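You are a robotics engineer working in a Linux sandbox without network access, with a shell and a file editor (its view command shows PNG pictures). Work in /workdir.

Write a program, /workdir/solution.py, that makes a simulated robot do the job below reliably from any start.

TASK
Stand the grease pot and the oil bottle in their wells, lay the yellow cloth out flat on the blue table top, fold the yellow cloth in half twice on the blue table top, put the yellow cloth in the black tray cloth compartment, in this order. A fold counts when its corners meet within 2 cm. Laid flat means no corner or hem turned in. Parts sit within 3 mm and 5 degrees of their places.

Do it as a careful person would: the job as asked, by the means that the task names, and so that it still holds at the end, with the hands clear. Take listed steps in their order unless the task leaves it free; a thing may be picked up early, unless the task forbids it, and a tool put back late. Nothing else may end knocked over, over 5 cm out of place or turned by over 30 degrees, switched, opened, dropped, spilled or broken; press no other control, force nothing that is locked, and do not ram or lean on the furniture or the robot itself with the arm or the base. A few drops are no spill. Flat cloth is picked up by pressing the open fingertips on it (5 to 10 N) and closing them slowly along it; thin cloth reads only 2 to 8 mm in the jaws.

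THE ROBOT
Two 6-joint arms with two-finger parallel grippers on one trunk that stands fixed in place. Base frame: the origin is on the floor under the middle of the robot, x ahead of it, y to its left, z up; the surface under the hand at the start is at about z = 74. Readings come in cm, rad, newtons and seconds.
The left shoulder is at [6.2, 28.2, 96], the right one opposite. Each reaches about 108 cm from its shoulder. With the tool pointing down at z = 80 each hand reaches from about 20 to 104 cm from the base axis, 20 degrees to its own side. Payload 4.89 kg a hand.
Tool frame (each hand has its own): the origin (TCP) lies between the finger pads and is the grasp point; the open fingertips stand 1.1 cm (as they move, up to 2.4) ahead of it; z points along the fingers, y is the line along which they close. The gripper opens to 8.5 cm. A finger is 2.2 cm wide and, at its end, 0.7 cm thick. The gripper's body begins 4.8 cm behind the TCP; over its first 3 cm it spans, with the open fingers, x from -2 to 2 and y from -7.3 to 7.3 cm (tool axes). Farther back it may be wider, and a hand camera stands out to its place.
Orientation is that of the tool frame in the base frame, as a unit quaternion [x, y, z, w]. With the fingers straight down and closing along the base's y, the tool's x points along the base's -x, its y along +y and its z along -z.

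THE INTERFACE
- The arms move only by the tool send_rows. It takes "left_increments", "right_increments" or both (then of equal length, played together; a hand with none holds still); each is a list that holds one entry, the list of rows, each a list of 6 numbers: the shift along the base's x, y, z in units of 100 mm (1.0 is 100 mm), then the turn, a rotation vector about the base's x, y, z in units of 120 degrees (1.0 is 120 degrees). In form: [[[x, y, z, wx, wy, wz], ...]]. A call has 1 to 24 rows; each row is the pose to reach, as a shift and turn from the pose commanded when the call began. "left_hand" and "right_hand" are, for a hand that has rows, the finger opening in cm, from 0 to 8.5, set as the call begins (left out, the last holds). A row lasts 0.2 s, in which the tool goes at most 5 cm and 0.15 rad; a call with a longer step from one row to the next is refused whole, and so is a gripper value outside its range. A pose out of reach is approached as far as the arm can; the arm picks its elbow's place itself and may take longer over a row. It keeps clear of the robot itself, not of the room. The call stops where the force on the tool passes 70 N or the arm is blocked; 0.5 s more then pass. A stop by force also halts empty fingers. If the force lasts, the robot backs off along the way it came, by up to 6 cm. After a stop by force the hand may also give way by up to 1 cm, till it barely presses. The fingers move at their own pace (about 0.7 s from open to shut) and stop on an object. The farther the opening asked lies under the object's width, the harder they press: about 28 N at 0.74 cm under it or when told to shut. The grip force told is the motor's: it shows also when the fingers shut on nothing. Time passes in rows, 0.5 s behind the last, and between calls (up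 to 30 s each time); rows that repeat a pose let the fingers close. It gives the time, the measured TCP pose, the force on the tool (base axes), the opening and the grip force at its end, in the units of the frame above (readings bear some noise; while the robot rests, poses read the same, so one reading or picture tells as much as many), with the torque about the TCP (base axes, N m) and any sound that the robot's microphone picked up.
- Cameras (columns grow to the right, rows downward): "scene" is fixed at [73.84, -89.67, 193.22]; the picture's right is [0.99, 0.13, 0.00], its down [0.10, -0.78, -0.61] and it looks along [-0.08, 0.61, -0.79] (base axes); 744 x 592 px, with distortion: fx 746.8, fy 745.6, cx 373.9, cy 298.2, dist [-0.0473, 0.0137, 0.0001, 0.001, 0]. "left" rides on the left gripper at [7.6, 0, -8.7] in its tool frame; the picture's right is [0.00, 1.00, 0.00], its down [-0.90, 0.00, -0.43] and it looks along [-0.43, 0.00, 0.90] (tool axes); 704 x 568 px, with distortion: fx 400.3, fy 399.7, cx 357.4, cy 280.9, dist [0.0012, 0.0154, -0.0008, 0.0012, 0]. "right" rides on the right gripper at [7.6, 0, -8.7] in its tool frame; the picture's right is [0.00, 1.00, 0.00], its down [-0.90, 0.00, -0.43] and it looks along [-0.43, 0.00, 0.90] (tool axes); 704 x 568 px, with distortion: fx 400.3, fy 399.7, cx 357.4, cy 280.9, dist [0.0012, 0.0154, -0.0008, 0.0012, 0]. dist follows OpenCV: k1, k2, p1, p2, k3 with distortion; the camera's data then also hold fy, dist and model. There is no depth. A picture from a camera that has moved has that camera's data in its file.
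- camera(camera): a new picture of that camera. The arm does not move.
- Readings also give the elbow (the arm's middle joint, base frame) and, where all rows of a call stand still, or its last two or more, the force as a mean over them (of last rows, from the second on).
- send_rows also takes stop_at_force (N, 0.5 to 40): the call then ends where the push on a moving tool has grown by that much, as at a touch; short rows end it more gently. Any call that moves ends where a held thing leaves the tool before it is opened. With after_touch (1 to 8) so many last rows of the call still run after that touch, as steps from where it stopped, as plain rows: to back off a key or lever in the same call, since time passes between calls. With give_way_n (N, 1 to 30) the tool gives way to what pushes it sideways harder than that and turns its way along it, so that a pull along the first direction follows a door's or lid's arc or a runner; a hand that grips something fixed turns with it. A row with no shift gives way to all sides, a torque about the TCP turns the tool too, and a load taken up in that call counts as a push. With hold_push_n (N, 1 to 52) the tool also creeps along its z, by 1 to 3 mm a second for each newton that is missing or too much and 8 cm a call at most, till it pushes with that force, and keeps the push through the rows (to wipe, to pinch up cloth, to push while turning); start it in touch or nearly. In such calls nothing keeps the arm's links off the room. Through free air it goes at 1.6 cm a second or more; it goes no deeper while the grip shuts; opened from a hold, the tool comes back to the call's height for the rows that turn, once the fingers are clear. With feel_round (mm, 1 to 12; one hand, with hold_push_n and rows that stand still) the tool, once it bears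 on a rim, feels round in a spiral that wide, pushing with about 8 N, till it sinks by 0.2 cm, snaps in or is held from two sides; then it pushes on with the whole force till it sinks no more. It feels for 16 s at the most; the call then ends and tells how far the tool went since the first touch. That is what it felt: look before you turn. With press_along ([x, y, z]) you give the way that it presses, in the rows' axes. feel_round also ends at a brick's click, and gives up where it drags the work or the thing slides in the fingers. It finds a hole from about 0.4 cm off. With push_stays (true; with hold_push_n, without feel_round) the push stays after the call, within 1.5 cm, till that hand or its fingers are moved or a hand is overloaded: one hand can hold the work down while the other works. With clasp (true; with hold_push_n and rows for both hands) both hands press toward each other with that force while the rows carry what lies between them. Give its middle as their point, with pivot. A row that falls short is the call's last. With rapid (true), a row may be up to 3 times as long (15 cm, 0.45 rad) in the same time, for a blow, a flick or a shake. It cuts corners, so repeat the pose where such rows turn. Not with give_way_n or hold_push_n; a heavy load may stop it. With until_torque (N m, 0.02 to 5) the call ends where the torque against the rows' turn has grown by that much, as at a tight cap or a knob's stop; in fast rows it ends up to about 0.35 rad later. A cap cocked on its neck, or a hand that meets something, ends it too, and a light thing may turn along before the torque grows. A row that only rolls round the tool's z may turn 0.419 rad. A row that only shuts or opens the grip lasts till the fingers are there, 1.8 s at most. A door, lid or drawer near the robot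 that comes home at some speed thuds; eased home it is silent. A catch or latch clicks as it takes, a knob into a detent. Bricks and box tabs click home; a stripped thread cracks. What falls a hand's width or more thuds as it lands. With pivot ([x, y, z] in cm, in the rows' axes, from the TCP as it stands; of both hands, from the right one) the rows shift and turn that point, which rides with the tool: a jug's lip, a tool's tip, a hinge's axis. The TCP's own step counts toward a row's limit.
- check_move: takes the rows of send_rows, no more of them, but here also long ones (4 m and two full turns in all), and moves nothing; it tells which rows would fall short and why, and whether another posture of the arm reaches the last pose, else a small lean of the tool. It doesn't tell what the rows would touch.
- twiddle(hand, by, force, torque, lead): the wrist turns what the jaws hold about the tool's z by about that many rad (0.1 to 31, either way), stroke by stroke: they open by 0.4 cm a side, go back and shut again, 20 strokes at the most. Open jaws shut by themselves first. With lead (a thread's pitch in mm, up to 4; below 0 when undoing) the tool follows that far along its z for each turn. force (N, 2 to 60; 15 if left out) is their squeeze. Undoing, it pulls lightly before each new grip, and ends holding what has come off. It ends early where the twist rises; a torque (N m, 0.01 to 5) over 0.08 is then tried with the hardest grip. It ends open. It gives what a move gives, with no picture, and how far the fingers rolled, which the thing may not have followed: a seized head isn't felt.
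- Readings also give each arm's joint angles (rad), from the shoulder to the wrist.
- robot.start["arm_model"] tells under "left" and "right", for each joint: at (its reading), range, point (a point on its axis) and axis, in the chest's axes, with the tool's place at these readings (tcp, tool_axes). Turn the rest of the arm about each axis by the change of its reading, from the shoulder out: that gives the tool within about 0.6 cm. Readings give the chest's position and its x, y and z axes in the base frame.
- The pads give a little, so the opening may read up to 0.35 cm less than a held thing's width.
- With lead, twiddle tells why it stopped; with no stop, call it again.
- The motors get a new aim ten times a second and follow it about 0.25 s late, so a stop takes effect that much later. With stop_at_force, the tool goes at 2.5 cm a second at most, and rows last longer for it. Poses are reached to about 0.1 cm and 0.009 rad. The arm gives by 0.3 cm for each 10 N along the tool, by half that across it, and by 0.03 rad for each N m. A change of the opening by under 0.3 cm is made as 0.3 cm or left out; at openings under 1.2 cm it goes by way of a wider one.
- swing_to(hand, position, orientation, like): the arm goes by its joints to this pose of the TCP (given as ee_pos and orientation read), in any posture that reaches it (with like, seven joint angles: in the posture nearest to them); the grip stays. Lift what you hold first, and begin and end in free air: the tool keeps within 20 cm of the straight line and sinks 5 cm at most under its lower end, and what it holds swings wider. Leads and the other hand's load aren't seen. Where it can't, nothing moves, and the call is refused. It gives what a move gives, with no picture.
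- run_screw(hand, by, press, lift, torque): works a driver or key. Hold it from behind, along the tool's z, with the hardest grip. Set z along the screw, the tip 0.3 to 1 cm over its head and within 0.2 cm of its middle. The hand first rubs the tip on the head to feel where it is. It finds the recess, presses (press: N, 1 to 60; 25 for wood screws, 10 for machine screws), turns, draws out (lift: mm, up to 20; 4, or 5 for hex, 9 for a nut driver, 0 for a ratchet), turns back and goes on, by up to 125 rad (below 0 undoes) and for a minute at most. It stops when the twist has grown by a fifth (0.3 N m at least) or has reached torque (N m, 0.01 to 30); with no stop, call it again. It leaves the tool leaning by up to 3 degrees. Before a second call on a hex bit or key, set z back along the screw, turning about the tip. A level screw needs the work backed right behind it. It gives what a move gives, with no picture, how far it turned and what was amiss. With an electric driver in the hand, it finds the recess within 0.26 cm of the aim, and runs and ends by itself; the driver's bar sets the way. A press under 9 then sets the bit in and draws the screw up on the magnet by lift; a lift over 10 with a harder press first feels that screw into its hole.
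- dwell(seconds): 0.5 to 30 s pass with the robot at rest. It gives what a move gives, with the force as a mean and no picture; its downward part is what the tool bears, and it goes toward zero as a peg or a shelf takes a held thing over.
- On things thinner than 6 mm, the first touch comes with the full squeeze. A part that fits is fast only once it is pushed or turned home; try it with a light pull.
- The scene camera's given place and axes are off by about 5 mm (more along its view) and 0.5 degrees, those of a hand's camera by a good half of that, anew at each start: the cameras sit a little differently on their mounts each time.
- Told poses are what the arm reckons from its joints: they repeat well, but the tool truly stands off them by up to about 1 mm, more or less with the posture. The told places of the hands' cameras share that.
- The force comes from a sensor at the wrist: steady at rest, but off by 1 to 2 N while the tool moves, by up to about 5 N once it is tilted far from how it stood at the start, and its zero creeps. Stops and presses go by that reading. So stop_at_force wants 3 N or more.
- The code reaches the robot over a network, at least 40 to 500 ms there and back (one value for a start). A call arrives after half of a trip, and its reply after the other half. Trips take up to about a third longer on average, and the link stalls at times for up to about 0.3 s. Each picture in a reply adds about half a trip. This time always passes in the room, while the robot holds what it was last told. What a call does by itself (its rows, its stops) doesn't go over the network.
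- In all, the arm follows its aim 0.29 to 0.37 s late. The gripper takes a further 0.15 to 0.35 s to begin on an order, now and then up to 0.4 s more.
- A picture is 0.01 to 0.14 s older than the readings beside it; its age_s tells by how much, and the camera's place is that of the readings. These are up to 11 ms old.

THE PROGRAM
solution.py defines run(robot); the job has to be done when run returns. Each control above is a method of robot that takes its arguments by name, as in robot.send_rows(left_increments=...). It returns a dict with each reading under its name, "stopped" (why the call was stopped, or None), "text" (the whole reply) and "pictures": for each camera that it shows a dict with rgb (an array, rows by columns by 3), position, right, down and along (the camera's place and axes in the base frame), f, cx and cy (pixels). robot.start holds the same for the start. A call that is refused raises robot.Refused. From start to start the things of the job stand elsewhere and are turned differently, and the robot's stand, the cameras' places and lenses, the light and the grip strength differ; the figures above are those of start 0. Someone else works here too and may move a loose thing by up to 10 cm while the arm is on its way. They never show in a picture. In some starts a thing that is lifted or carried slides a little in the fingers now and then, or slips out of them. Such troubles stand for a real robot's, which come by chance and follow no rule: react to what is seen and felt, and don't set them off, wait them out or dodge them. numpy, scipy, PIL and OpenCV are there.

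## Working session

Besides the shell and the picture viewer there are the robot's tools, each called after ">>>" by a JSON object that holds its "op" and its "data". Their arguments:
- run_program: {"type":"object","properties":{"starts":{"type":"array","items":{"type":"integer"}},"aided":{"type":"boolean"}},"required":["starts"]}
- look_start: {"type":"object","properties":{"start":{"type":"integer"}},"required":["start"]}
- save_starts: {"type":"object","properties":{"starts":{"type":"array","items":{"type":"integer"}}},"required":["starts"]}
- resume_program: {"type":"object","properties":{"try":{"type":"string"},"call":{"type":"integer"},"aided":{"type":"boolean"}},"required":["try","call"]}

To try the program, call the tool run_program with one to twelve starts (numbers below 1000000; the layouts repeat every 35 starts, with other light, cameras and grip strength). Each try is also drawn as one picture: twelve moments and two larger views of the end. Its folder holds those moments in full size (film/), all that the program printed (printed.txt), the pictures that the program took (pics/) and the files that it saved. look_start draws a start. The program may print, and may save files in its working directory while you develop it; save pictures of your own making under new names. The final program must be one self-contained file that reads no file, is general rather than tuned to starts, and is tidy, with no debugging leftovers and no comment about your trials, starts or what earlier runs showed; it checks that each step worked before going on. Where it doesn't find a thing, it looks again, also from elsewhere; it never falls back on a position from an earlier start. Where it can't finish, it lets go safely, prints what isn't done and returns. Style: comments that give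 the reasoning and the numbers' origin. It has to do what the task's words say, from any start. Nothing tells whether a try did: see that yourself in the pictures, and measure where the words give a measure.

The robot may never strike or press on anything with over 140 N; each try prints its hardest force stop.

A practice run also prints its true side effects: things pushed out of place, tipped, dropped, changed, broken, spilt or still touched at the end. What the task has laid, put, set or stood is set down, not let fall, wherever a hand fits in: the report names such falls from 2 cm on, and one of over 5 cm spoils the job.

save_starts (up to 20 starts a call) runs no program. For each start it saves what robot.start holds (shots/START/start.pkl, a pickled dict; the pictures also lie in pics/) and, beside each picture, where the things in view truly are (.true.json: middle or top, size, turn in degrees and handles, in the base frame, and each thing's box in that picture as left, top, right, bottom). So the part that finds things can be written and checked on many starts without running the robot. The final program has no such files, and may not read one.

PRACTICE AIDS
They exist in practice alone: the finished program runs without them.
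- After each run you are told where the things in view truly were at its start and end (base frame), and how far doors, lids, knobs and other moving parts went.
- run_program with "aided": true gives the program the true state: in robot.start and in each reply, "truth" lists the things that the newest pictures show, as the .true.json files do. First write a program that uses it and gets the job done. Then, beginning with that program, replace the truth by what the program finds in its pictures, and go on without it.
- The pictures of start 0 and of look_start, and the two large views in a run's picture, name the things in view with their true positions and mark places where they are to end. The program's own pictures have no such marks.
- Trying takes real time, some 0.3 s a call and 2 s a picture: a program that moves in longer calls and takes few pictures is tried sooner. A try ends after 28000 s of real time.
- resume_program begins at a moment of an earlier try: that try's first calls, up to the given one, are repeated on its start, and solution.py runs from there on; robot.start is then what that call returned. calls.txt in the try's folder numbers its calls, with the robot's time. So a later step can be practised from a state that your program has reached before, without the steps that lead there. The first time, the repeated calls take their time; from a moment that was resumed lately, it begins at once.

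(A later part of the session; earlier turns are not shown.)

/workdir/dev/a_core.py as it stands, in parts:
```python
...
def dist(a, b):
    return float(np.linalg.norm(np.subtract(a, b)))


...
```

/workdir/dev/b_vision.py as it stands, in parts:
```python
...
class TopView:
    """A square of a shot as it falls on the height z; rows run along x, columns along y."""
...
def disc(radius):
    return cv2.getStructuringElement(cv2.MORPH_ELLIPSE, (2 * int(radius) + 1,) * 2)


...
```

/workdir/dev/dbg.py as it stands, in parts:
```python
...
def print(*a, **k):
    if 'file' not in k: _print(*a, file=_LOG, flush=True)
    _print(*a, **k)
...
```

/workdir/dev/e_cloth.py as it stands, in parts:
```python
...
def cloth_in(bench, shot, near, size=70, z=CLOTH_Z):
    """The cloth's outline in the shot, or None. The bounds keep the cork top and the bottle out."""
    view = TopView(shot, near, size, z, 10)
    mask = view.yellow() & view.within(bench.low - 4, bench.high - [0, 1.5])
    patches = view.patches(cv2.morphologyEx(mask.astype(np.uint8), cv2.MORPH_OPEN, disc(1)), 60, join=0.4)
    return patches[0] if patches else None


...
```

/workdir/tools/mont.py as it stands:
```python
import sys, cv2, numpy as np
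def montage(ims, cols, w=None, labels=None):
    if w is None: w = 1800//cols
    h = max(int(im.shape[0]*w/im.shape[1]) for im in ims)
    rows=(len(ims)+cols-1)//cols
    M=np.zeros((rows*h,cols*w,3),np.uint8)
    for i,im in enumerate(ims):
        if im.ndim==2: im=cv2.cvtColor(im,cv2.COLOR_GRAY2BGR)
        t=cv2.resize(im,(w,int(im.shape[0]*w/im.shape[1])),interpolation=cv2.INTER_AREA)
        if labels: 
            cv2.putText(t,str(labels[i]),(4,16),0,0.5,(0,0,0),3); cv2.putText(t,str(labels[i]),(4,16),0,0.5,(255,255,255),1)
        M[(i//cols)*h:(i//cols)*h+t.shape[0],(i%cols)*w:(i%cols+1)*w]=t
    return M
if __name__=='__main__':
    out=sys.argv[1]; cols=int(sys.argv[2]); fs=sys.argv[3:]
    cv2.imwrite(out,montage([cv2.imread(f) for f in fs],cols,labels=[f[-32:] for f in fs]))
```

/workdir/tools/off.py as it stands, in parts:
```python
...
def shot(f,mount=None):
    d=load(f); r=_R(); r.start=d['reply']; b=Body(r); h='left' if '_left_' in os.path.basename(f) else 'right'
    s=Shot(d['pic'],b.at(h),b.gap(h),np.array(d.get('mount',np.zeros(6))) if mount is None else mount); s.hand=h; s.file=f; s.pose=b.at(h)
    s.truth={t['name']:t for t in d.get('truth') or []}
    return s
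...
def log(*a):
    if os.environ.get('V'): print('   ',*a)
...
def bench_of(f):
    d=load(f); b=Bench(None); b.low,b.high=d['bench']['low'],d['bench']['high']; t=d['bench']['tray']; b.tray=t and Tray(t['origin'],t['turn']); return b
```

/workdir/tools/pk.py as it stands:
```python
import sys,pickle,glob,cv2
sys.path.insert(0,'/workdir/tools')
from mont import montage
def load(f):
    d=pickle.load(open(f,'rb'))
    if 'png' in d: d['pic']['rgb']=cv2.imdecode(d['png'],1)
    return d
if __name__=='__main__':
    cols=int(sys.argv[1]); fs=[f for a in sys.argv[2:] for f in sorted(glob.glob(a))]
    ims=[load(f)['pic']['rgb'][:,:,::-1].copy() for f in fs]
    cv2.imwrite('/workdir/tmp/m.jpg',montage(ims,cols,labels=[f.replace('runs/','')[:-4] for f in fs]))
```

```bash
cd /workdir; cat dev/f_fold.py dev/dbg.py dev/t_all.py; cat tmp/v7.py; cat tools/off.py
```

```text
# ---------------------------------------------------------------------------
# Folding. Both hands pinch one side of the cloth at its ends, carry it over in
# an arc and lay it on the other side, whose corners they look at on the way.
# ---------------------------------------------------------------------------

HALF = CLOTH_SIDE / 2
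SCOOP_GAP, SCOOP_LEAN, SCOOP_SLIDE = 3.5, 0.2, 1.5


class End(NamedTuple):
    """One end of the side that is carried over."""
    start: np.ndarray    # the corner that is pinched
    goal: np.ndarray     # the corner that it is to meet
    aside: np.ndarray    # outwards, along the side
    inset: float         # of the pinch, from the corner along the side
    scooped: bool        # two loose layers are to be taken

    def pinch(self, way):
        """Where the fingers shut. A scoop starts 0.7 cm off the hem."""
        return self.start - self.inset * self.aside + way * (SCOOP_GAP / 2 - 0.7 + SCOOP_SLIDE if self.scooped else CORNER_GAP / 2)

    def release(self, way):
        """A pinch holds 2.6 cm of cloth and a scoop 3.3; falling flat, it reaches 0.3 cm further."""
        return self.goal - self.inset * self.aside - (3.6 if self.scooped else 2.9) * way


class Fold(NamedTuple):
    ends: dict   # by hand
    grips: dict
    arcs: dict
    way: np.ndarray


def arc(hand, grip, release, way, lean):
    """The poses from grip to release. The cloth hangs straight under the fingers, so that it drags nothing along."""
    top, low = dist(grip[:2], release) / 2 - 1.5, release_height(lean)
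    stations = [(0.02, 1.5, 0), (0.2, 0.45 * top, 0), (0.46, top, 0), (0.55, top - 0.5, 0.2), (0.8, low + 0.4 * (top - low), 0.8), (1, low, 1)]
    splay = (grip[4:] @ left_of(way)) * left_of(way)
    return [within_reach(hand, pose(grip[:2] + share * (release - grip[:2]), TABLE_Z + z, grip[3], splay - leaning * lean * way))
            for share, z, leaning in stations]


def plan_fold(bench, ends):
    """Which hand takes which end, and how. Where the ends are close, the hands splay to keep their wrists apart."""
    way, plans = unit(sum(end.goal - end.start for end in ends)), []
    splays = [(0, 0), (0, 0.2), (0, 0.3), (0, 0.4), (0, 0.5), (0.1, 0.5), (0.2, 0.5)]
    for hands, turns, splay in itertools.product((HANDS, HANDS[::-1]), itertools.product((-1, 0, 1), repeat=2), splays):
        grips = {hand: on_table(hand, end.pinch(way), closing_along(way, turn * np.pi), -by * end.aside)
                 for hand, end, turn, by in zip(hands, ends, turns, splay)}
        if passable(bench, {hand: [p] for hand, p in grips.items()}, 0.5):
            cost = sum((9 if end.scooped else 3) * np.linalg.norm(grips[hand][4:]) + 0.3 * (towards(grips[hand][3]) @ end.aside > 0)
                       for hand, end in zip(hands, ends))
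            plans += [(cost - 2 * lean, hands, grips, lean) for lean in LEANS]
    for cost, hands, grips, lean in sorted(plans, key=lambda plan: plan[0]):
        arcs = {hand: arc(hand, grips[hand], end.release(way), way, lean) for hand, end in zip(hands, ends)}
        if passable(bench, arcs, 0.5):
            log('FOLD plan', hands, lean, [p[3:].round(2).tolist() for p in grips.values()], [a[-1][4:].round(2).tolist() for a in arcs.values()])  # DEV
            return Fold(dict(zip(hands, ends)), grips, arcs, way)
    raise Trouble("the cloth lies out of reach for folding")


def take_side(bench, cloth, fold):
    """Pinches both ends; tells whether both hold.

    Pressing level on two loose layers, the outer finger would pass over the
    lower one. So that hand leans till this finger runs on the table, and scoops
    both hems up into its jaws, while the other hand pins the cloth.
    """
    body, grips = bench.body, dict(fold.grips)
    if not hover(bench, cloth, grips, CORNER_GAP):
        return False
    scooping, slide = [hand for hand in HANDS if fold.ends[hand].scooped], np.r_[SCOOP_SLIDE * fold.way, 0, 0, 0, 0]
    for hand in scooping:
        grips[hand] = grips[hand] - slide + [0, 0, SCOOP_GAP / 2 * np.sin(SCOOP_LEAN), 0, *(SCOOP_LEAN * fold.way)]
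        body.set_jaws({hand: SCOOP_GAP})
    press_on(body, grips, CORNER_GAP, 6)
    for hand in scooping:
        body.move({hand: body.at(hand) + slide, other(hand): body.at(other(hand))}, speed=0.4, hold_push_n=5)
        for gap in (2.5, 1.5):
            body.stay(HANDS, 2, {hand: gap}, hold_push_n=7)
        for h in HANDS: body.picture(h, 'scooped')  # DEV
    return shut_on_cloth(body, HANDS)


def shift_of(bench, hand, end, way):
    """How far the goal has moved (the pinch drags the cloth along), as the hand sees it; None if it does not."""
    view = TopView(bench.shoot(hand), end.goal, 10, CLOTH_Z + 0.1, 20)
    offsets = np.dstack([view.x, view.y]) - end.goal
    along, aside, cloth = offsets @ way, offsets @ end.aside, view.yellow()
    cloth = cv2.morphologyEx(cloth.astype(np.uint8), cv2.MORPH_OPEN, disc(2)) > 0
    near_end = cloth & (aside > -2.5)
    if near_end.sum() < view.scale**2:
        return None
    shift = np.array([along[near_end].max(), 0])
    shift[1] = aside[cloth & (along > shift[0] - 1.5)].max()
    just_past = (np.abs(along - shift[0]) < 0.5) & (np.abs(aside - shift[1]) < 0.5)
    log('SHIFT', hand, shift.round(2), view.seen[just_past].all())  # DEV
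    return shift @ [way, end.aside] if np.abs(shift).max() < 3 and view.seen[just_past].all() else None


def carry_over(bench, fold):
    body, arcs = bench.body, fold.arcs
    body.follow({hand: poses[:2] for hand, poses in arcs.items()}, speed=1.5)
    for hand in HANDS: body.picture(hand, 'lifted')  # DEV
    body.follow({hand: poses[2:-1] for hand, poses in arcs.items()}, speed=1.5)
    shifts = {hand: shift_of(bench, hand, end, fold.way) for hand, end in fold.ends.items()}
    seen = [shift for shift in shifts.values() if shift is not None] + [np.zeros(2)]
    body.move({hand: within_reach(hand, poses[-1] + [*(seen[0] if shifts[hand] is None else shifts[hand]), 0, 0, 0, 0])
               for hand, poses in arcs.items()}, speed=1)
    for hand in HANDS: body.picture(hand, 'held')  # DEV
    let_go_of_hem(body, HANDS, fold.way)


def fold_in_half(bench, cloth, way, layers):
    """Folds the cloth along way; gives its outline afterwards, or None if nothing was folded.

    Seen along way, the second fold has the cloth's corners on its right and the first crease on its left.
    """
    right_goal, left_goal, left, right = Quadrangle(cloth).facing(way)
    aside = unit(right + right_goal - left - left_goal)
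    ends = [End(right, right_goal, aside, 1.3 if layers == 1 else 1.5, layers == 2),
            End(left, left_goal, -aside, 1.3 if layers == 1 else 2.2, False)]
    fold = plan_fold(bench, ends)
    if not take_side(bench, cloth, fold):
        bench.body.set_jaws(dict.fromkeys(HANDS, 2.5))
        return None
    carry_over(bench, fold)
    near, z = (cloth.middle + (right_goal + left_goal) / 2) / 2, TABLE_Z + 0.25 * layers
    cloth = find_cloth(bench, near, 38, z)
    report(f'carried{layers}', cloth)  # DEV
    corners = Quadrangle(cloth).facing(fold.way)
    for corner, end in zip(corners, ends):
        smooth(bench, corner - 1.05 * end.aside, fold.way, 2 * layers)
    cloth = find_cloth(bench, near, 38, z)
    report(f'smoothed{layers}', cloth)  # DEV
    return cloth


# ---------------------------------------------------------------------------
# Putting the packet away. Pinched from above it would open, so one hand pins
# it while the other slides a finger under its folded edge, the nose; by that
# it is drawn over the tray's wall.
# ---------------------------------------------------------------------------

BITE = 3.6  # how far the fingers reach over and under the nose


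def beside_tray(bench, along, away):
    """The place so far along the tray from the compartment's middle, and so far from its right wall."""
    return bench.tray.point((along, TRAY_LOW[1] - away))


def take_by_nose(bench, cloth):
    """Grips the packet's nose with the left hand; gives the way in which the nose points, or None."""
    body, lean, gap, pin_gap = bench.body, 0.85, 3.0, 5.0
    quad = Quadrangle(cloth)
    corners = quad.facing(bench.tray.axes[1])
    out = -left_of(unit(corners[1] - corners[0]))
    offsets = cloth.outline - quad.middle
    nose = quad.middle + out * np.max(offsets[np.abs(offsets @ left_of(out)) < 1.5] @ out)
    pin = within_reach("right", pose(nose - 6 * out, TABLE_Z, closing_along(left_of(out), heading(out)), 0.3 * out))

    def wedge(inside, z=TABLE_Z, aside=0.0):
        """The pose with the lower finger's outer edge so far under the nose, at height z."""
        reach, short = gap / 2 + 0.7, tips_short(gap)
        return pose(nose + aside * left_of(out) - (inside + reach * np.cos(lean) + short * np.sin(lean)) * out,
                    z + reach * np.sin(lean) - short * np.cos(lean), closing_along(out, 0), -lean * out)

    bench.travel({"right": raised(pin, 10), "left": wedge(-4, TABLE_Z + 8)}, {"right": pin_gap, "left": gap})
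    if not lies_as_seen(bench, "left", cloth, nose):
        return None
    body.move({"right": raised(pin, 3 - tips_short(pin_gap))})
    body.move({"right": raised(pin, -1.5)}, speed=0.5, stop_at_force=4)
    body.stay(["right"], 2, hold_push_n=4, push_stays=True)
    body.move({"left": wedge(-2, TABLE_Z + 1)})
    body.move({"left": wedge(-2, TABLE_Z - 1)}, speed=0.5, stop_at_force=3)
    z = body.at("left")[2] - wedge(-2, 0)[2] + 0.05
    # Sawing from side to side, the finger works its way under the nose instead of pushing it.
    body.follow({"left": [wedge(-2, z)] + [wedge(inside, z, 0.9 * (-1)**k * (0 < k < 12))
                                           for k, inside in enumerate(np.linspace(-0.7, BITE, 13))]}, speed=0.5)
    body.set_jaws({"left": 1.5})
    body.set_jaws({"left": 0})
    log('WEDGED', body.gap('left'), body.squeeze('left'))  # DEV
    bench.travel({"right": PARK["right"]})
    return out


def draw_into_tray(bench, out):
    """Draws the packet by its raised nose over the wall, with its open corners trailing, and lets go."""
    body, across, tail = bench.body, bench.tray.axes[1], HALF - BITE
    start = body.at("left")
    yaw = closing_along(across, start[3])
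    stations = [(4, 5, 0.85), (1 - tail, 5, 0.85), (-1 - tail, 4.5, 0.8), (-2.85 - tail, 1.9, 0.7)]  # from the wall, height, lean
    body.follow({"left": [start + [*(0.3 * out), 1.5, 0, 0, 0], pose(start[:2] + 3 * out, TABLE_Z + 5, start[3], start[4:])]
                 + [pose(beside_tray(bench, 0, away), TABLE_Z + z, yaw, -lean * across) for away, z, lean in stations]}, speed=1)
    body.picture('left', 'down'); stack('down')  # DEV
    body.set_jaws({"left": 2.5})
    off = body.at("left") + [*(1.5 * across), 0.5, 0, 0, 0]
    backwards = np.r_[-axes_of(off)[:, 2], 0, 0, 0]
    body.follow({"left": [off, off + 5 * backwards, raised(off + 6 * backwards, 5)]}, speed=1)
# ---- development only -------------------------------------------------------
import os, pickle, time
_T0 = time.time(); _N = [0]; TRUTH = {}; DEV = {}
def START(): return int(os.getcwd().split('start')[-1].split('_')[0])
def _remember(reply):
    for t in reply.get('truth') or []: TRUTH[t['name']] = t
def cloth_truth():
    c = TRUTH.get('yellow cloth')
    return None if c is None else (c['own_corners'], c['lies_open'], c['top_z'])
def corner_gaps():
    c = np.array(TRUTH['yellow cloth']['own_corners'])
    return {f'{i}{j}': round(dist(c[i], c[j]), 1) for i in range(4) for j in range(i + 1, 4)}
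_LOG = open('log.txt', 'w')
def log(*a): print(*a, file=_LOG, flush=True)
_print = print
def print(*a, **k):
    if 'file' not in k: _print(*a, file=_LOG, flush=True)
    _print(*a, **k)
_send, _picture = Body.send, Body.picture
def send(self, rows, jaws=None, **options):
    _send(self, rows, jaws, **options)
    L = self.readings; _N[0] += 1
    s = ' | '.join(f"{h[0]} {np.round(self.at(h), 2).tolist()} F{L[h+'_contact_force']} g{L[h+'_finger_gap']}/{L[h+'_grasp_force']}" for h in rows)
    log(f"   #{_N[0]} [{time.time()-_T0:5.0f}] t={L['time_s']} n={len(next(iter(rows.values())))} {jaws or ''} {options or ''} {s}", (L['stopped'] or '')[:110])
    extra = [l for l in L['text'].split('\n') if not l.startswith(('time_s', 'left_', 'right_', 'chest', 'left joints', 'right joints', 'truth')) and l.strip() and l != L['stopped']]
    extra = [l for l in extra if not l.startswith('stops so far')]
    if extra: log('      TEXT:', ' / '.join(extra)[:500])
def picture(self, camera, tag=''):
    r = self.robot.camera(camera=camera); _N[0] += 1
    TRUTH.pop('yellow cloth', None); _remember(r)
    P = r['pictures'][camera]
    rec = dict(pic={k: v for k, v in P.items() if k != 'rgb'}, png=cv2.imencode('.png', np.asarray(P['rgb'], np.uint8))[1], truth=r.get('truth'), reply={k: v for k, v in self.readings.items() if k not in ('pictures', 'truth', 'text')})
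    if 'bench' in DEV and camera in HANDS: rec['mount'] = DEV['bench'].mounts[camera]; rec['bench'] = dict(low=DEV['bench'].low, high=DEV['bench'].high, tray=DEV['bench'].tray and vars(DEV['bench'].tray))
    if not tag:
        import inspect
        tag = '-'.join(f.function for f in inspect.stack()[1:5] if f.function not in ('shoot', 'look', 'view', 'run', '<module>', '<dictcomp>', '<listcomp>'))
    pickle.dump(rec, open(f'p{_N[0]:03d}_{camera}_{tag}.pkl', 'wb'))
    log(f'   #{_N[0]} PIC {camera} {tag}', cloth_truth() or '')
    return P
Body.send, Body.picture = send, picture
def nearest_own(xy):
    c = cloth_truth()
    if c is None: return None
    d = [dist(p[:2], xy) for p in c[0]]; k = int(np.argmin(d))
    return f'{k}:{d[k]:.1f}'
def restore(robot, run):
    "the bench as it was in an earlier try"
    import glob
    body = Body(robot); body.readings = robot.dwell(seconds=0.5); bench = Bench(body); DEV['bench'] = bench
    for h in HANDS:
        d = pickle.load(open(sorted(glob.glob(f'/workdir/runs/{run}/p*_{h}_*.pkl'))[-1], 'rb')); bench.mounts[h] = d['mount']
    bench.low, bench.high = d['bench']['low'], d['bench']['high']; bench.tray = Tray(d['bench']['tray']['origin'], d['bench']['tray']['turn'])
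    for p in PARTS: bench.posts[p.name] = (bench.tray.point(p.well), p.width / 2, TRAY_FLOOR + p.height)
    return bench
def stage(f, *a):
    try: return f(*a)
    except Exception:
        import traceback; log(traceback.format_exc()); print('EXC', traceback.format_exc()[-90:])
def own_offsets(quad):
    "true corners against the fitted quadrangle: distance and height"
    c = np.array(cloth_truth()[0]); out = []
    for q in quad:
        k = int(np.argmin(np.linalg.norm(c[:, :2] - q, axis=1))); out.append(f'{k}:{dist(c[k, :2], q):.1f}/{c[k, 2] - 74.1:.1f}')
    return ' '.join(out)
def stack(tag):
    if not cloth_truth(): return
    c = np.array(cloth_truth()[0]); m = c.mean(0); xy = max(dist(p[:2], q[:2]) for p in c for q in c)
    log('STACK', tag, '3d', max(corner_gaps().values()), 'xy', round(xy, 1), [(k, (c[k] - [m[0], m[1], 74.1]).round(1).tolist()) for k in DEV.get('order', range(4))])
def shape(tag, cloth):
    q = Quadrangle(cloth); log('SHAPE', tag, round(cloth.area), q.sides.round(1), q.missing.round(1), q.dents.round(1), q.middle.round(1))
def report(tag, cloth):
    shape(tag, cloth); c = np.array(cloth_truth()[0]); fr, fl, nl, nr = DEV['order']
    if tag.endswith('1'): log('FOLD1', tag, 'T-B', (c[fl] - c[nl]).round(1), (c[fr] - c[nr]).round(1), 'z', (c[[nl, nr], 2] - 74.1).round(1))
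    else: stack(tag)
def order_of(cloth):
    c = np.array(cloth_truth()[0]); DEV['order'] = [int(np.argmin(np.linalg.norm(c[:, :2] - q, axis=1))) for q in Quadrangle(cloth).facing(np.array([1.0, 0]))]; return DEV['order']
def main(robot):
    bench = Bench(Body(robot)); DEV['bench'] = bench
    bench.calibrate()
    for part in PARTS: stand_in_well(bench, part)
    log('PARTS DONE')
    cloth = lay_flat(bench, (bench.low + bench.high) / 2 + [-5, -3]); log('FLAT DONE'); order_of(cloth)
    for layers, way in ((1, -AHEAD), (2, -left_of(AHEAD))):
        for _ in range(3):
            folded = fold_in_half(bench, cloth, way, layers)
            if folded is not None: break
            cloth = find_cloth(bench, cloth.middle)
        cloth = folded
    if max(corner_gaps().values()) > 6: return
    out = take_by_nose(bench, cloth); draw_into_tray(bench, out)
    cloth = find_cloth(bench, bench.tray.origin, 28, TRAY_FLOOR + 0.5); shape('end', cloth); stack('end')
    log('IN TRAY', ((cloth.outline - bench.tray.origin) @ bench.tray.axes.T).min(0).round(1), ((cloth.outline - bench.tray.origin) @ bench.tray.axes.T).max(0).round(1))
def run(robot): stage(main, robot)
exec(open('/workdir/tools/off.py').read())
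import collections,time
C=collections.Counter(); E=collections.defaultdict(list)
for f in sorted(glob.glob('runs/052_*/p*_calibrate-main.pkl')+glob.glob('runs/052_*/p*find_tray*.pkl')):
    if 'survey' in f: continue
    s=shot(f)
    if 'black tray' not in s.truth: continue
    t=s.truth['black tray']; L=labels_in(s,np.array(t['centre'][:2])); key=None if L is None else tuple(L[0][:,1])
    C[key]+=1
    if L is None: print('none',f)
    elif 'find_tray' in f: E[key].append([*(Tray.from_labels(*L).point((-3.2,0))-t['centre'][:2]),Tray.from_labels(*L).turn])
print(C)
for k,v in E.items(): print(k,np.mean(v,0),np.abs(v).max(0))
os.environ['V']='1'
for r,part,fs in (('706',BOTTLE,sorted(glob.glob('runs/052_start706/p*.pkl'))[-6:]),('733',POT,sorted(glob.glob('runs/052_start733/p*.pkl'))[-6:]),('733',BOTTLE,sorted(glob.glob('runs/052_start733/p*.pkl'))[-6:-3]),('733',POT,sorted(glob.glob('runs/052_start733/p*pick_up*.pkl'))[:3])):
  for f in fs:
    s=shot(f); t=s.truth.get(part.name); b=bench_of(f); t0=time.time()
    if t: print(t['centre'],t['tilt'],[ (m.middle.round(1).tolist(),round(m.area)) for m in marks_in(b,s,part,np.array(t['centre'][:2]),80,76)],end=''); L=lying_in(b,s,part,np.array(t['centre'][:2])+[1,2])
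  if t['tilt']>45 and L: t0=time.time(); h,p,w=plan_standing_up(b,part,*L); print(h,p,w[-1],time.time()-t0)
"offline: the program's parts, and saved pictures as Shots"
import sys,glob,pickle,os
sys.path.insert(0,'/workdir/tools')
from pk import load
from mont import montage
for _f in ('a_core','b_vision','c_bench','d_parts','e_cloth','f_fold'):
    if os.path.exists(f'/workdir/dev/{_f}.py'): exec(compile(open(f'/workdir/dev/{_f}.py').read(),_f,'exec'))
np.set_printoptions(precision=2,suppress=True,linewidth=200)
class _R: pass
def shot(f,mount=None):
    d=load(f); r=_R(); r.start=d['reply']; b=Body(r); h='left' if '_left_' in os.path.basename(f) else 'right'
    s=Shot(d['pic'],b.at(h),b.gap(h),np.array(d.get('mount',np.zeros(6))) if mount is None else mount); s.hand=h; s.file=f; s.pose=b.at(h)
    s.truth={t['name']:t for t in d.get('truth') or []}
    return s
def shots(g): return [shot(f) for f in sorted(glob.glob(g))]
def runs(n): return sorted(glob.glob(f'/workdir/runs/{n}_*'),key=lambda d:int(d.split('start')[-1].split('_')[0]))
def img(v): return (np.clip(v.rgb[:,:,::-1],0,1)*255*np.where(v.seen,1,0.4)[...,None]).astype(np.uint8).copy()
def px(v,xy): return tuple(int(round(t)) for t in ((np.asarray(xy)[:2]-v.origin)*v.scale)[::-1])
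def show(ims,cols,w=None,labels=None): cv2.imwrite('/workdir/tmp/m.jpg',montage(ims,cols,labels=labels or ['']*len(ims),**({'w':w} if w else {})))
TRUTH={}; DEV={}
def log(*a):
    if os.environ.get('V'): print('   ',*a)
def own_offsets(*a): return ''
def nearest_own(x): return None
def cloth_truth(): return None
def bench_of(f):
    d=load(f); b=Bench(None); b.low,b.high=d['bench']['low'],d['bench']['high']; t=d['bench']['tray']; b.tray=t and Tray(t['origin'],t['turn']); return b
```

```bash
cd /workdir; cat tools/seq.py tools/dig.sh; for s in 700 710 716; do ls runs/052_start$s/p*.pkl | tail -22 | xargs -n1 basename | tr '\n' ' '; echo; grep -E "FOLD1|STACK|SHAPE" runs/052_start$s/log.txt | cut -c1-200; done
```

```text
"seq.py COLS WIDTH PATTERN run_start... : top views of the pictures that match, with the true corners"
exec(open('/workdir/tools/off.py').read())
cols,w,pat=int(sys.argv[1]),int(sys.argv[2]),sys.argv[3]; ims=[];lab=[]
for a in sys.argv[4:]:
    a,_,sl=a.partition(':'); fs=sorted(glob.glob(f'/workdir/runs/{a}/p*{pat}*.pkl'))
    if sl: fs=eval(f'fs[{sl}]')
    for f in fs if isinstance(fs,list) else [fs]:
        s=shot(f); t=s.truth.get('yellow cloth')
        if not t: continue
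        c=np.array(t['own_corners']); size=float(os.environ.get('SIZE',46))
        v=TopView(s,t['centre'][:2],size,74.15,w/size); im=img(v)
        for k,q in enumerate(c):
            cv2.circle(im,px(v,q),3,(0,0,255),1); cv2.putText(im,f'{k}'+(' %.1f'%(q[2]-74.1) if q[2]>74.25 else ''),px(v,q+[-0.5,0.5,0]),0,0.4,(0,0,200),1)
        ims.append(im); lab.append(a.split('start')[-1]+' '+os.path.basename(f)[:4]+' %.2f'%t['lies_open'])
show(ims,cols,w=w,labels=lab)
#!/bin/bash
# dig.sh RUN PATTERN [WIDTH]
cd /workdir; for d in $(ls -d runs/$1_* | sort -t t -k3 -n); do echo "== $(basename $d | sed 's/.*start//') $(grep -oE '^   #[0-9]+ \[ *[0-9]+\] t=[0-9.]+' $d/log.txt | tail -1)"; grep -E "^($2|.*Trouble|.*Error)" $d/log.txt | grep -v "raise " | cut -c1-${3:-140}; done
p543_left_shift_of-carry_over-fold_in_half.pkl p544_right_shift_of-carry_over-fold_in_half.pkl p546_left_held.pkl p547_right_held.pkl p551_right_find_cloth-fold_in_half.pkl p553_left_sm0.pkl p561_right_sm0.pkl p569_right_find_cloth-fold_in_half.pkl p574_right_lies_as_seen-<genexpr>-hover.pkl p575_left_lies_as_seen-<genexpr>-hover.pkl p583_left_scooped.pkl p584_right_scooped.pkl p587_left_lifted.pkl p588_right_lifted.pkl p590_right_shift_of-carry_over-fold_in_half.pkl p591_left_shift_of-carry_over-fold_in_half.pkl p593_left_held.pkl p594_right_held.pkl p599_right_find_cloth-fold_in_half.pkl p601_right_sm0.pkl p609_right_sm0.pkl p617_right_find_cloth-fold_in_half.pkl 
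SHAPE carried1 490 [31.6 15.5 31.8 15.4] [0.1 0.1 0.  0.1] [0.2 0.2 0.1 0.1] [51.9 -7.5]
FOLD1 carried1 T-B [1.3 0.2 0.7] [0.7 0.6 0.4] z [0.8 0.3]
SHAPE smoothed1 488 [31.4 15.5 32.  15.3] [0.  0.  0.1 0.2] [0.1 0.2 0.2 0.1] [51.8 -7.5]
FOLD1 smoothed1 T-B [0.3 0.1 0.4] [0.8 0.6 0.4] z [0.6 0.2]
SHAPE carried2 230 [14.6 15.1 14.5 17. ] [0.3 0.5 0.9 1. ] [0.1 0.8 0.4 0.1] [ 53.8 -16.7]
STACK carried2 3d 7.1 xy 7.1 [(1, [0.5, -0.9, 0.2]), (2, [-0.4, -2.4, 1.0]), (3, [0.0, 4.7, 1.5]), (0, [-0.2, -1.4, 0.0])]
SHAPE smoothed2 237 [16.1 15.3 14.1 16.7] [0.3 0.5 1.1 0.6] [0.2 0.8 0.4 0.1] [ 53.8 -16.7]
STACK smoothed2 3d 6.1 xy 6.0 [(1, [0.6, -0.1, 0.3]), (2, [0.0, -2.6, 0.6]), (3, [-0.4, 3.4, 1.5]), (0, [-0.2, -0.6, 0.1])]
p310_right_held.pkl p314_right_find_cloth-fold_in_half.pkl p316_right_sm0.pkl p324_right_sm0.pkl p332_right_find_cloth-fold_in_half.pkl p337_right_lies_as_seen-<genexpr>-hover.pkl p338_left_lies_as_seen-<genexpr>-hover.pkl p346_left_scooped.pkl p347_right_scooped.pkl p352_left_lifted.pkl p353_right_lifted.pkl p355_right_shift_of-carry_over-fold_in_half.pkl p356_left_shift_of-carry_over-fold_in_half.pkl p358_left_held.pkl p359_right_held.pkl p364_right_find_cloth-fold_in_half.pkl p367_left_sm0.pkl p375_left_sm0.pkl p384_right_find_cloth-fold_in_half.pkl p386_left_lies_as_seen-take_by_nose-main.pkl p399_left_down.pkl p403_left_find_cloth-main.pkl 
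SHAPE carried1 466 [14.6 32.  14.6 31.8] [0.1 0.1 0.1 0.3] [0.2 0.2 0.3 0.2] [ 53.  -15.3]
FOLD1 carried1 T-B [ 0.7 -0.2  0.2] [0.5 0.2 0.1] z [1.2 1.3]
SHAPE smoothed1 480 [31.7 14.8 32.2 15.2] [0.  0.  0.3 0.2] [0.4 0.2 0.2 0.2] [ 52.7 -15.4]
FOLD1 smoothed1 T-B [ 0.5 -0.4  0.1] [0.4 0.2 0.1] z [1.  1.1]
SHAPE carried2 250 [15.6 15.5 15.8 16.3] [0.1 0.1 0.  0.2] [0.1 0.2 0.2 0. ] [ 52.3 -22.4]
STACK carried2 3d 2.3 xy 2.2 [(2, [0.0, -0.3, 0.7]), (3, [0.5, -0.6, 0.5]), (0, [-0.2, 1.5, 1.0]), (1, [-0.4, -0.4, 0.7])]
SHAPE smoothed2 251 [15.4 15.4 16.  16.6] [0.3 0.4 0.4 0.3] [0.1 0.5 0.1 0.1] [ 52.4 -23. ]
STACK smoothed2 3d 1.2 xy 1.1 [(2, [-0.1, 0.3, 0.5]), (3, [0.5, -0.3, 0.2]), (0, [0.0, -0.2, 0.2]), (1, [-0.5, 0.2, 0.5])]
STACK down 3d 0.9 xy 0.9 [(2, [0.1, -0.2, 1.0]), (3, [0.3, -0.2, 1.0]), (0, [-0.2, 0.6, 1.0]), (1, [-0.2, -0.2, 0.9])]
SHAPE end 259 [16.  16.3 16.5 15.7] [0.4 0.  0.5 0.1] [0.3 0.2 0.1 0.1] [42.1 18.3]
STACK end 3d 0.9 xy 0.9 [(2, [0.1, -0.1, 1.0]), (3, [0.3, -0.2, 1.0]), (0, [-0.2, 0.6, 1.0]), (1, [-0.2, -0.2, 0.9])]
p247_right_held.pkl p251_right_find_cloth-fold_in_half.pkl p253_right_sm0.pkl p261_right_sm0.pkl p269_right_find_cloth-fold_in_half.pkl p274_right_lies_as_seen-<genexpr>-hover.pkl p275_left_lies_as_seen-<genexpr>-hover.pkl p283_left_scooped.pkl p284_right_scooped.pkl p289_left_lifted.pkl p290_right_lifted.pkl p292_right_shift_of-carry_over-fold_in_half.pkl p293_left_shift_of-carry_over-fold_in_half.pkl p295_left_held.pkl p296_right_held.pkl p301_right_find_cloth-fold_in_half.pkl p304_left_sm0.pkl p312_left_sm0.pkl p321_right_find_cloth-fold_in_half.pkl p323_left_lies_as_seen-take_by_nose-main.pkl p336_left_down.pkl p340_left_find_cloth-main.pkl 
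SHAPE carried1 478 [31.6 15.  32.1 15. ] [0.1 0.1 0.2 0.2] [0.3 0.3 0.1 0.2] [ 59.7 -15.1]
FOLD1 carried1 T-B [1.  0.  0.3] [1.9 0.4 0.4] z [1.3 1.3]
SHAPE smoothed1 488 [31.6 15.4 32.1 15.2] [0.  0.4 0.2 0.2] [0.2 0.3 0.1 0.2] [ 59.4 -15.1]
FOLD1 smoothed1 T-B [ 0.3 -0.1 -0.2] [ 1.2  0.4 -0.2] z [1.1 0.9]
SHAPE carried2 253 [15.7 16.2 15.5 16.2] [0.1 0.4 0.4 0.2] [0.1 0.1 0.3 0.1] [ 59.9 -22.7]
STACK carried2 3d 2.7 xy 2.0 [(3, [0.7, -0.5, 0.7]), (0, [-0.1, 0.4, 2.0]), (1, [-0.2, 1.1, 2.5]), (2, [-0.5, -0.9, 0.7])]
SHAPE smoothed2 254 [16.1 15.6 16.5 15.6] [0.2 0.  0.5 0.2] [0.1 0.2 0.2 0.1] [ 59.9 -23. ]
STACK smoothed2 3d 1.1 xy 1.1 [(3, [0.7, 0.0, 0.4]), (0, [-0.0, 0.2, 0.9]), (1, [-0.2, 0.1, 1.1]), (2, [-0.4, -0.3, 0.5])]
STACK down 3d 1.2 xy 1.2 [(3, [0.5, -0.2, 1.0]), (0, [0.0, 0.2, 1.6]), (1, [0.1, 0.2, 1.8]), (2, [-0.7, -0.3, 1.0])]
SHAPE end 270 [16.1 17.2 16.  16.6] [0.1 0.1 0.2 0.5] [0.1 0.2 0.1 0.1] [67.2 18. ]
STACK end 3d 1.2 xy 1.2 [(3, [0.5, -0.2, 1.0]), (0, [0.0, 0.2, 1.6]), (1, [0.1, 0.2, 1.8]), (2, [-0.7, -0.2, 1.0])]
```

```bash
cd /workdir; SIZE=22 python3 tools/seq.py 4 400 find_cloth-fold '052_start700:2:4' '052_start710:2:4' '052_start716:2:4' '052_start703:2:4'
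```

```text
(no output)
```

View /workdir/tmp/m.jpg

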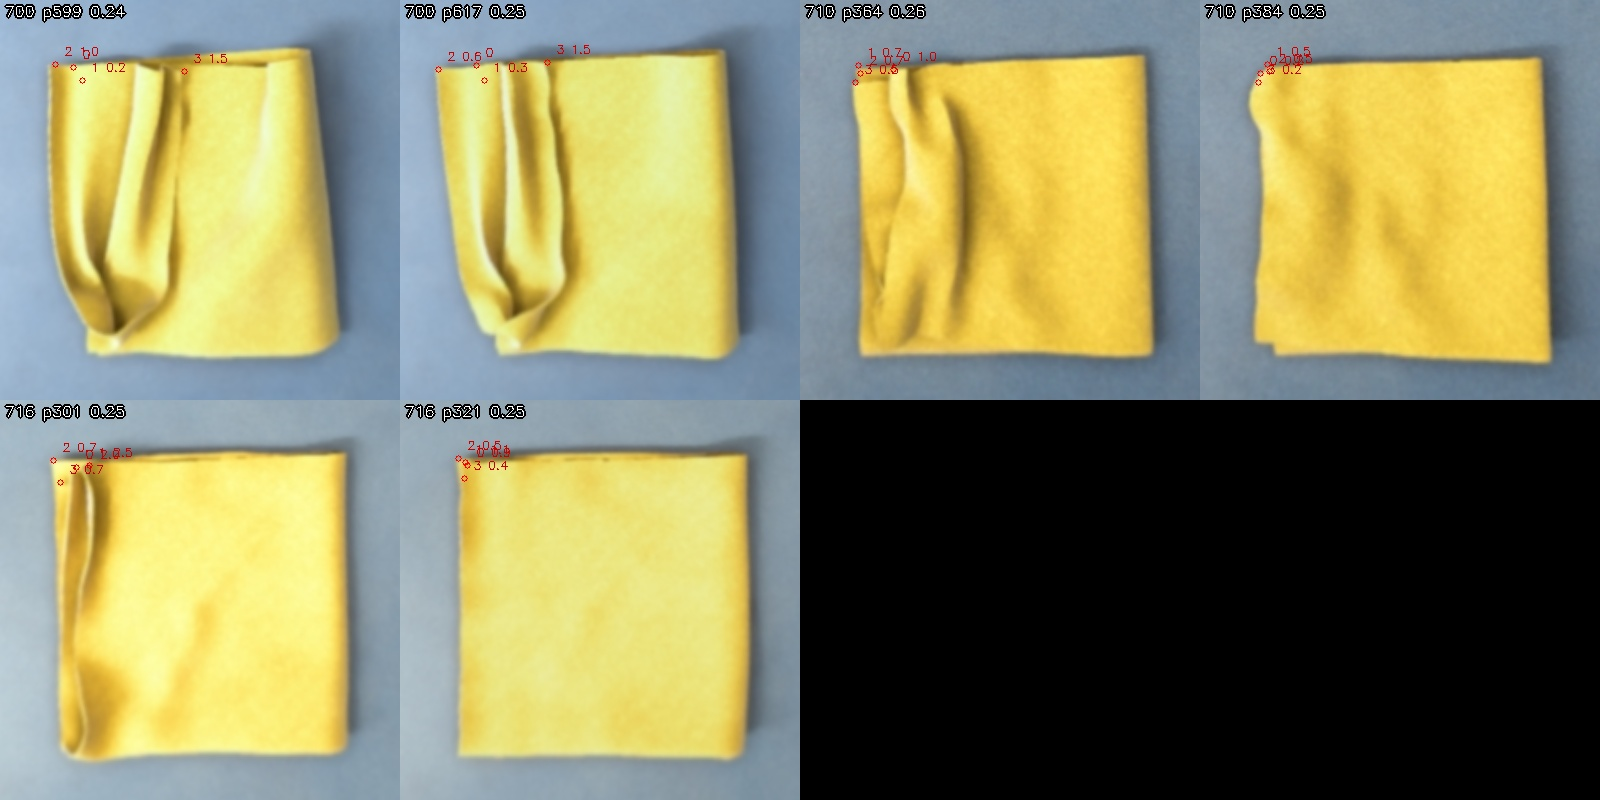

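```bash
cd /workdir; cat > tmp/ridge.py <<'EOF'
exec(open('/workdir/tools/off.py').read())
rows=[]
for f in sorted(glob.glob('runs/*/p*find_cloth*.pkl')):
    if int(f.split('/')[1][:3])<30: continue
    try:
        d=pickle.load(open(f,'rb'))
    except Exception: continue
    t=[t for t in d.get('truth') or [] if t['name']=='yellow cloth']
    if not t or 'bench' not in d: continue
    t=t[0]; lo=t['lies_open']
    if not (0.2<lo<0.3 or 0.44<lo<0.56): continue
    s=shot(f); b=bench_of(f); c=np.array(t['own_corners'])
    cl=cloth_in(b,s,np.array(t['centre'][:2]),50,74.4)
    if cl is None or not cl.whole or cl.area<0.85*cl.width*cl.length: continue
    D=np.array([[dist(p,q) for p in c] for q in c])
    gap=D.max() if lo<0.3 else min(max(D[0,1],D[2,3]),max(D[0,3],D[1,2]),max(D[0,2],D[1,3]))
    v=TopView(s,cl.middle,40,74.4,10)
    m=np.zeros(v.seen.shape,np.uint8); cv2.fillPoly(m,[np.round((cl.outline-v.origin)*v.scale)[:,::-1].astype(np.int32)],1)
    m=cv2.erode(m,disc(13))>0
    g=cv2.GaussianBlur(np.log(v.rgb.sum(2)+0.05),(0,0),1.2); G=np.hypot(*np.gradient(g))*v.scale
    rows.append((lo<0.3,gap,np.percentile(G[m],50),np.percentile(G[m],99.5),(G[m]>0.15).sum()/100,(G[m]>0.25).sum()/100,f))
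for r in sorted(rows): print('%d gap %4.1f med %.2f p995 %.2f a15 %5.1f a25 %5.1f'%r[:6], r[6][5:24])
EOF
python3 tmp/ridge.py > tmp/ridge.txt; wc -l tmp/ridge.txt; awk 'NR%2==0' tmp/ridge.txt | cut -c1-80 | head -90
```

```text
39 tmp/ridge.txt
0 gap  0.8 med 0.04 p995 0.15 a15   1.9 a25   0.2 052_start710/p314_r
0 gap  0.8 med 0.05 p995 0.13 a15   0.7 a25   0.0 051_start807/p002_r
0 gap  0.9 med 0.04 p995 0.18 a15   4.5 a25   0.6 047_start807/p002_r
0 gap  0.9 med 0.04 p995 0.18 a15   4.5 a25   0.6 049_start807/p002_r
0 gap  0.9 med 0.04 p995 0.18 a15   4.5 a25   0.6 048_start807/p002_r
0 gap  1.1 med 0.04 p995 0.13 a15   0.9 a25   0.0 052_start700/p569_r
0 gap  1.1 med 0.04 p995 0.11 a15   0.1 a25   0.0 052_start705/p424_r
0 gap  1.1 med 0.04 p995 0.13 a15   0.4 a25   0.0 052_start705/p358_r
0 gap  1.5 med 0.04 p995 0.22 a15   4.1 a25   1.1 052_start705/p340_r
0 gap  1.7 med 0.05 p995 0.70 a15  18.3 a25   9.9 043_start807/p021_r
0 gap  2.1 med 0.05 p995 0.16 a15   2.5 a25   1.0 050_start807/p082_r
1 gap  0.9 med 0.07 p995 0.59 a15  37.7 a25  15.8 052_start710/p403_l
1 gap  1.2 med 0.06 p995 0.28 a15  15.6 a25   1.5 052_start710/p384_r
1 gap  1.6 med 0.06 p995 0.51 a15  19.8 a25   8.2 051_start807/p045_r
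1 gap  2.5 med 0.06 p995 1.55 a15  27.9 a25  19.0 051_start807/p033_r
1 gap  2.7 med 0.04 p995 1.39 a15  24.9 a25  15.2 052_start716/p301_r
1 gap  6.1 med 0.07 p995 1.81 a15  62.2 a25  50.0 052_start700/p617_r
1 gap 18.1 med 0.07 p995 1.66 a15  37.5 a25  26.3 044_start807/p023_r
1 gap 19.6 med 0.11 p995 1.36 a15  75.7 a25  43.6 045_start807/p023_r
```

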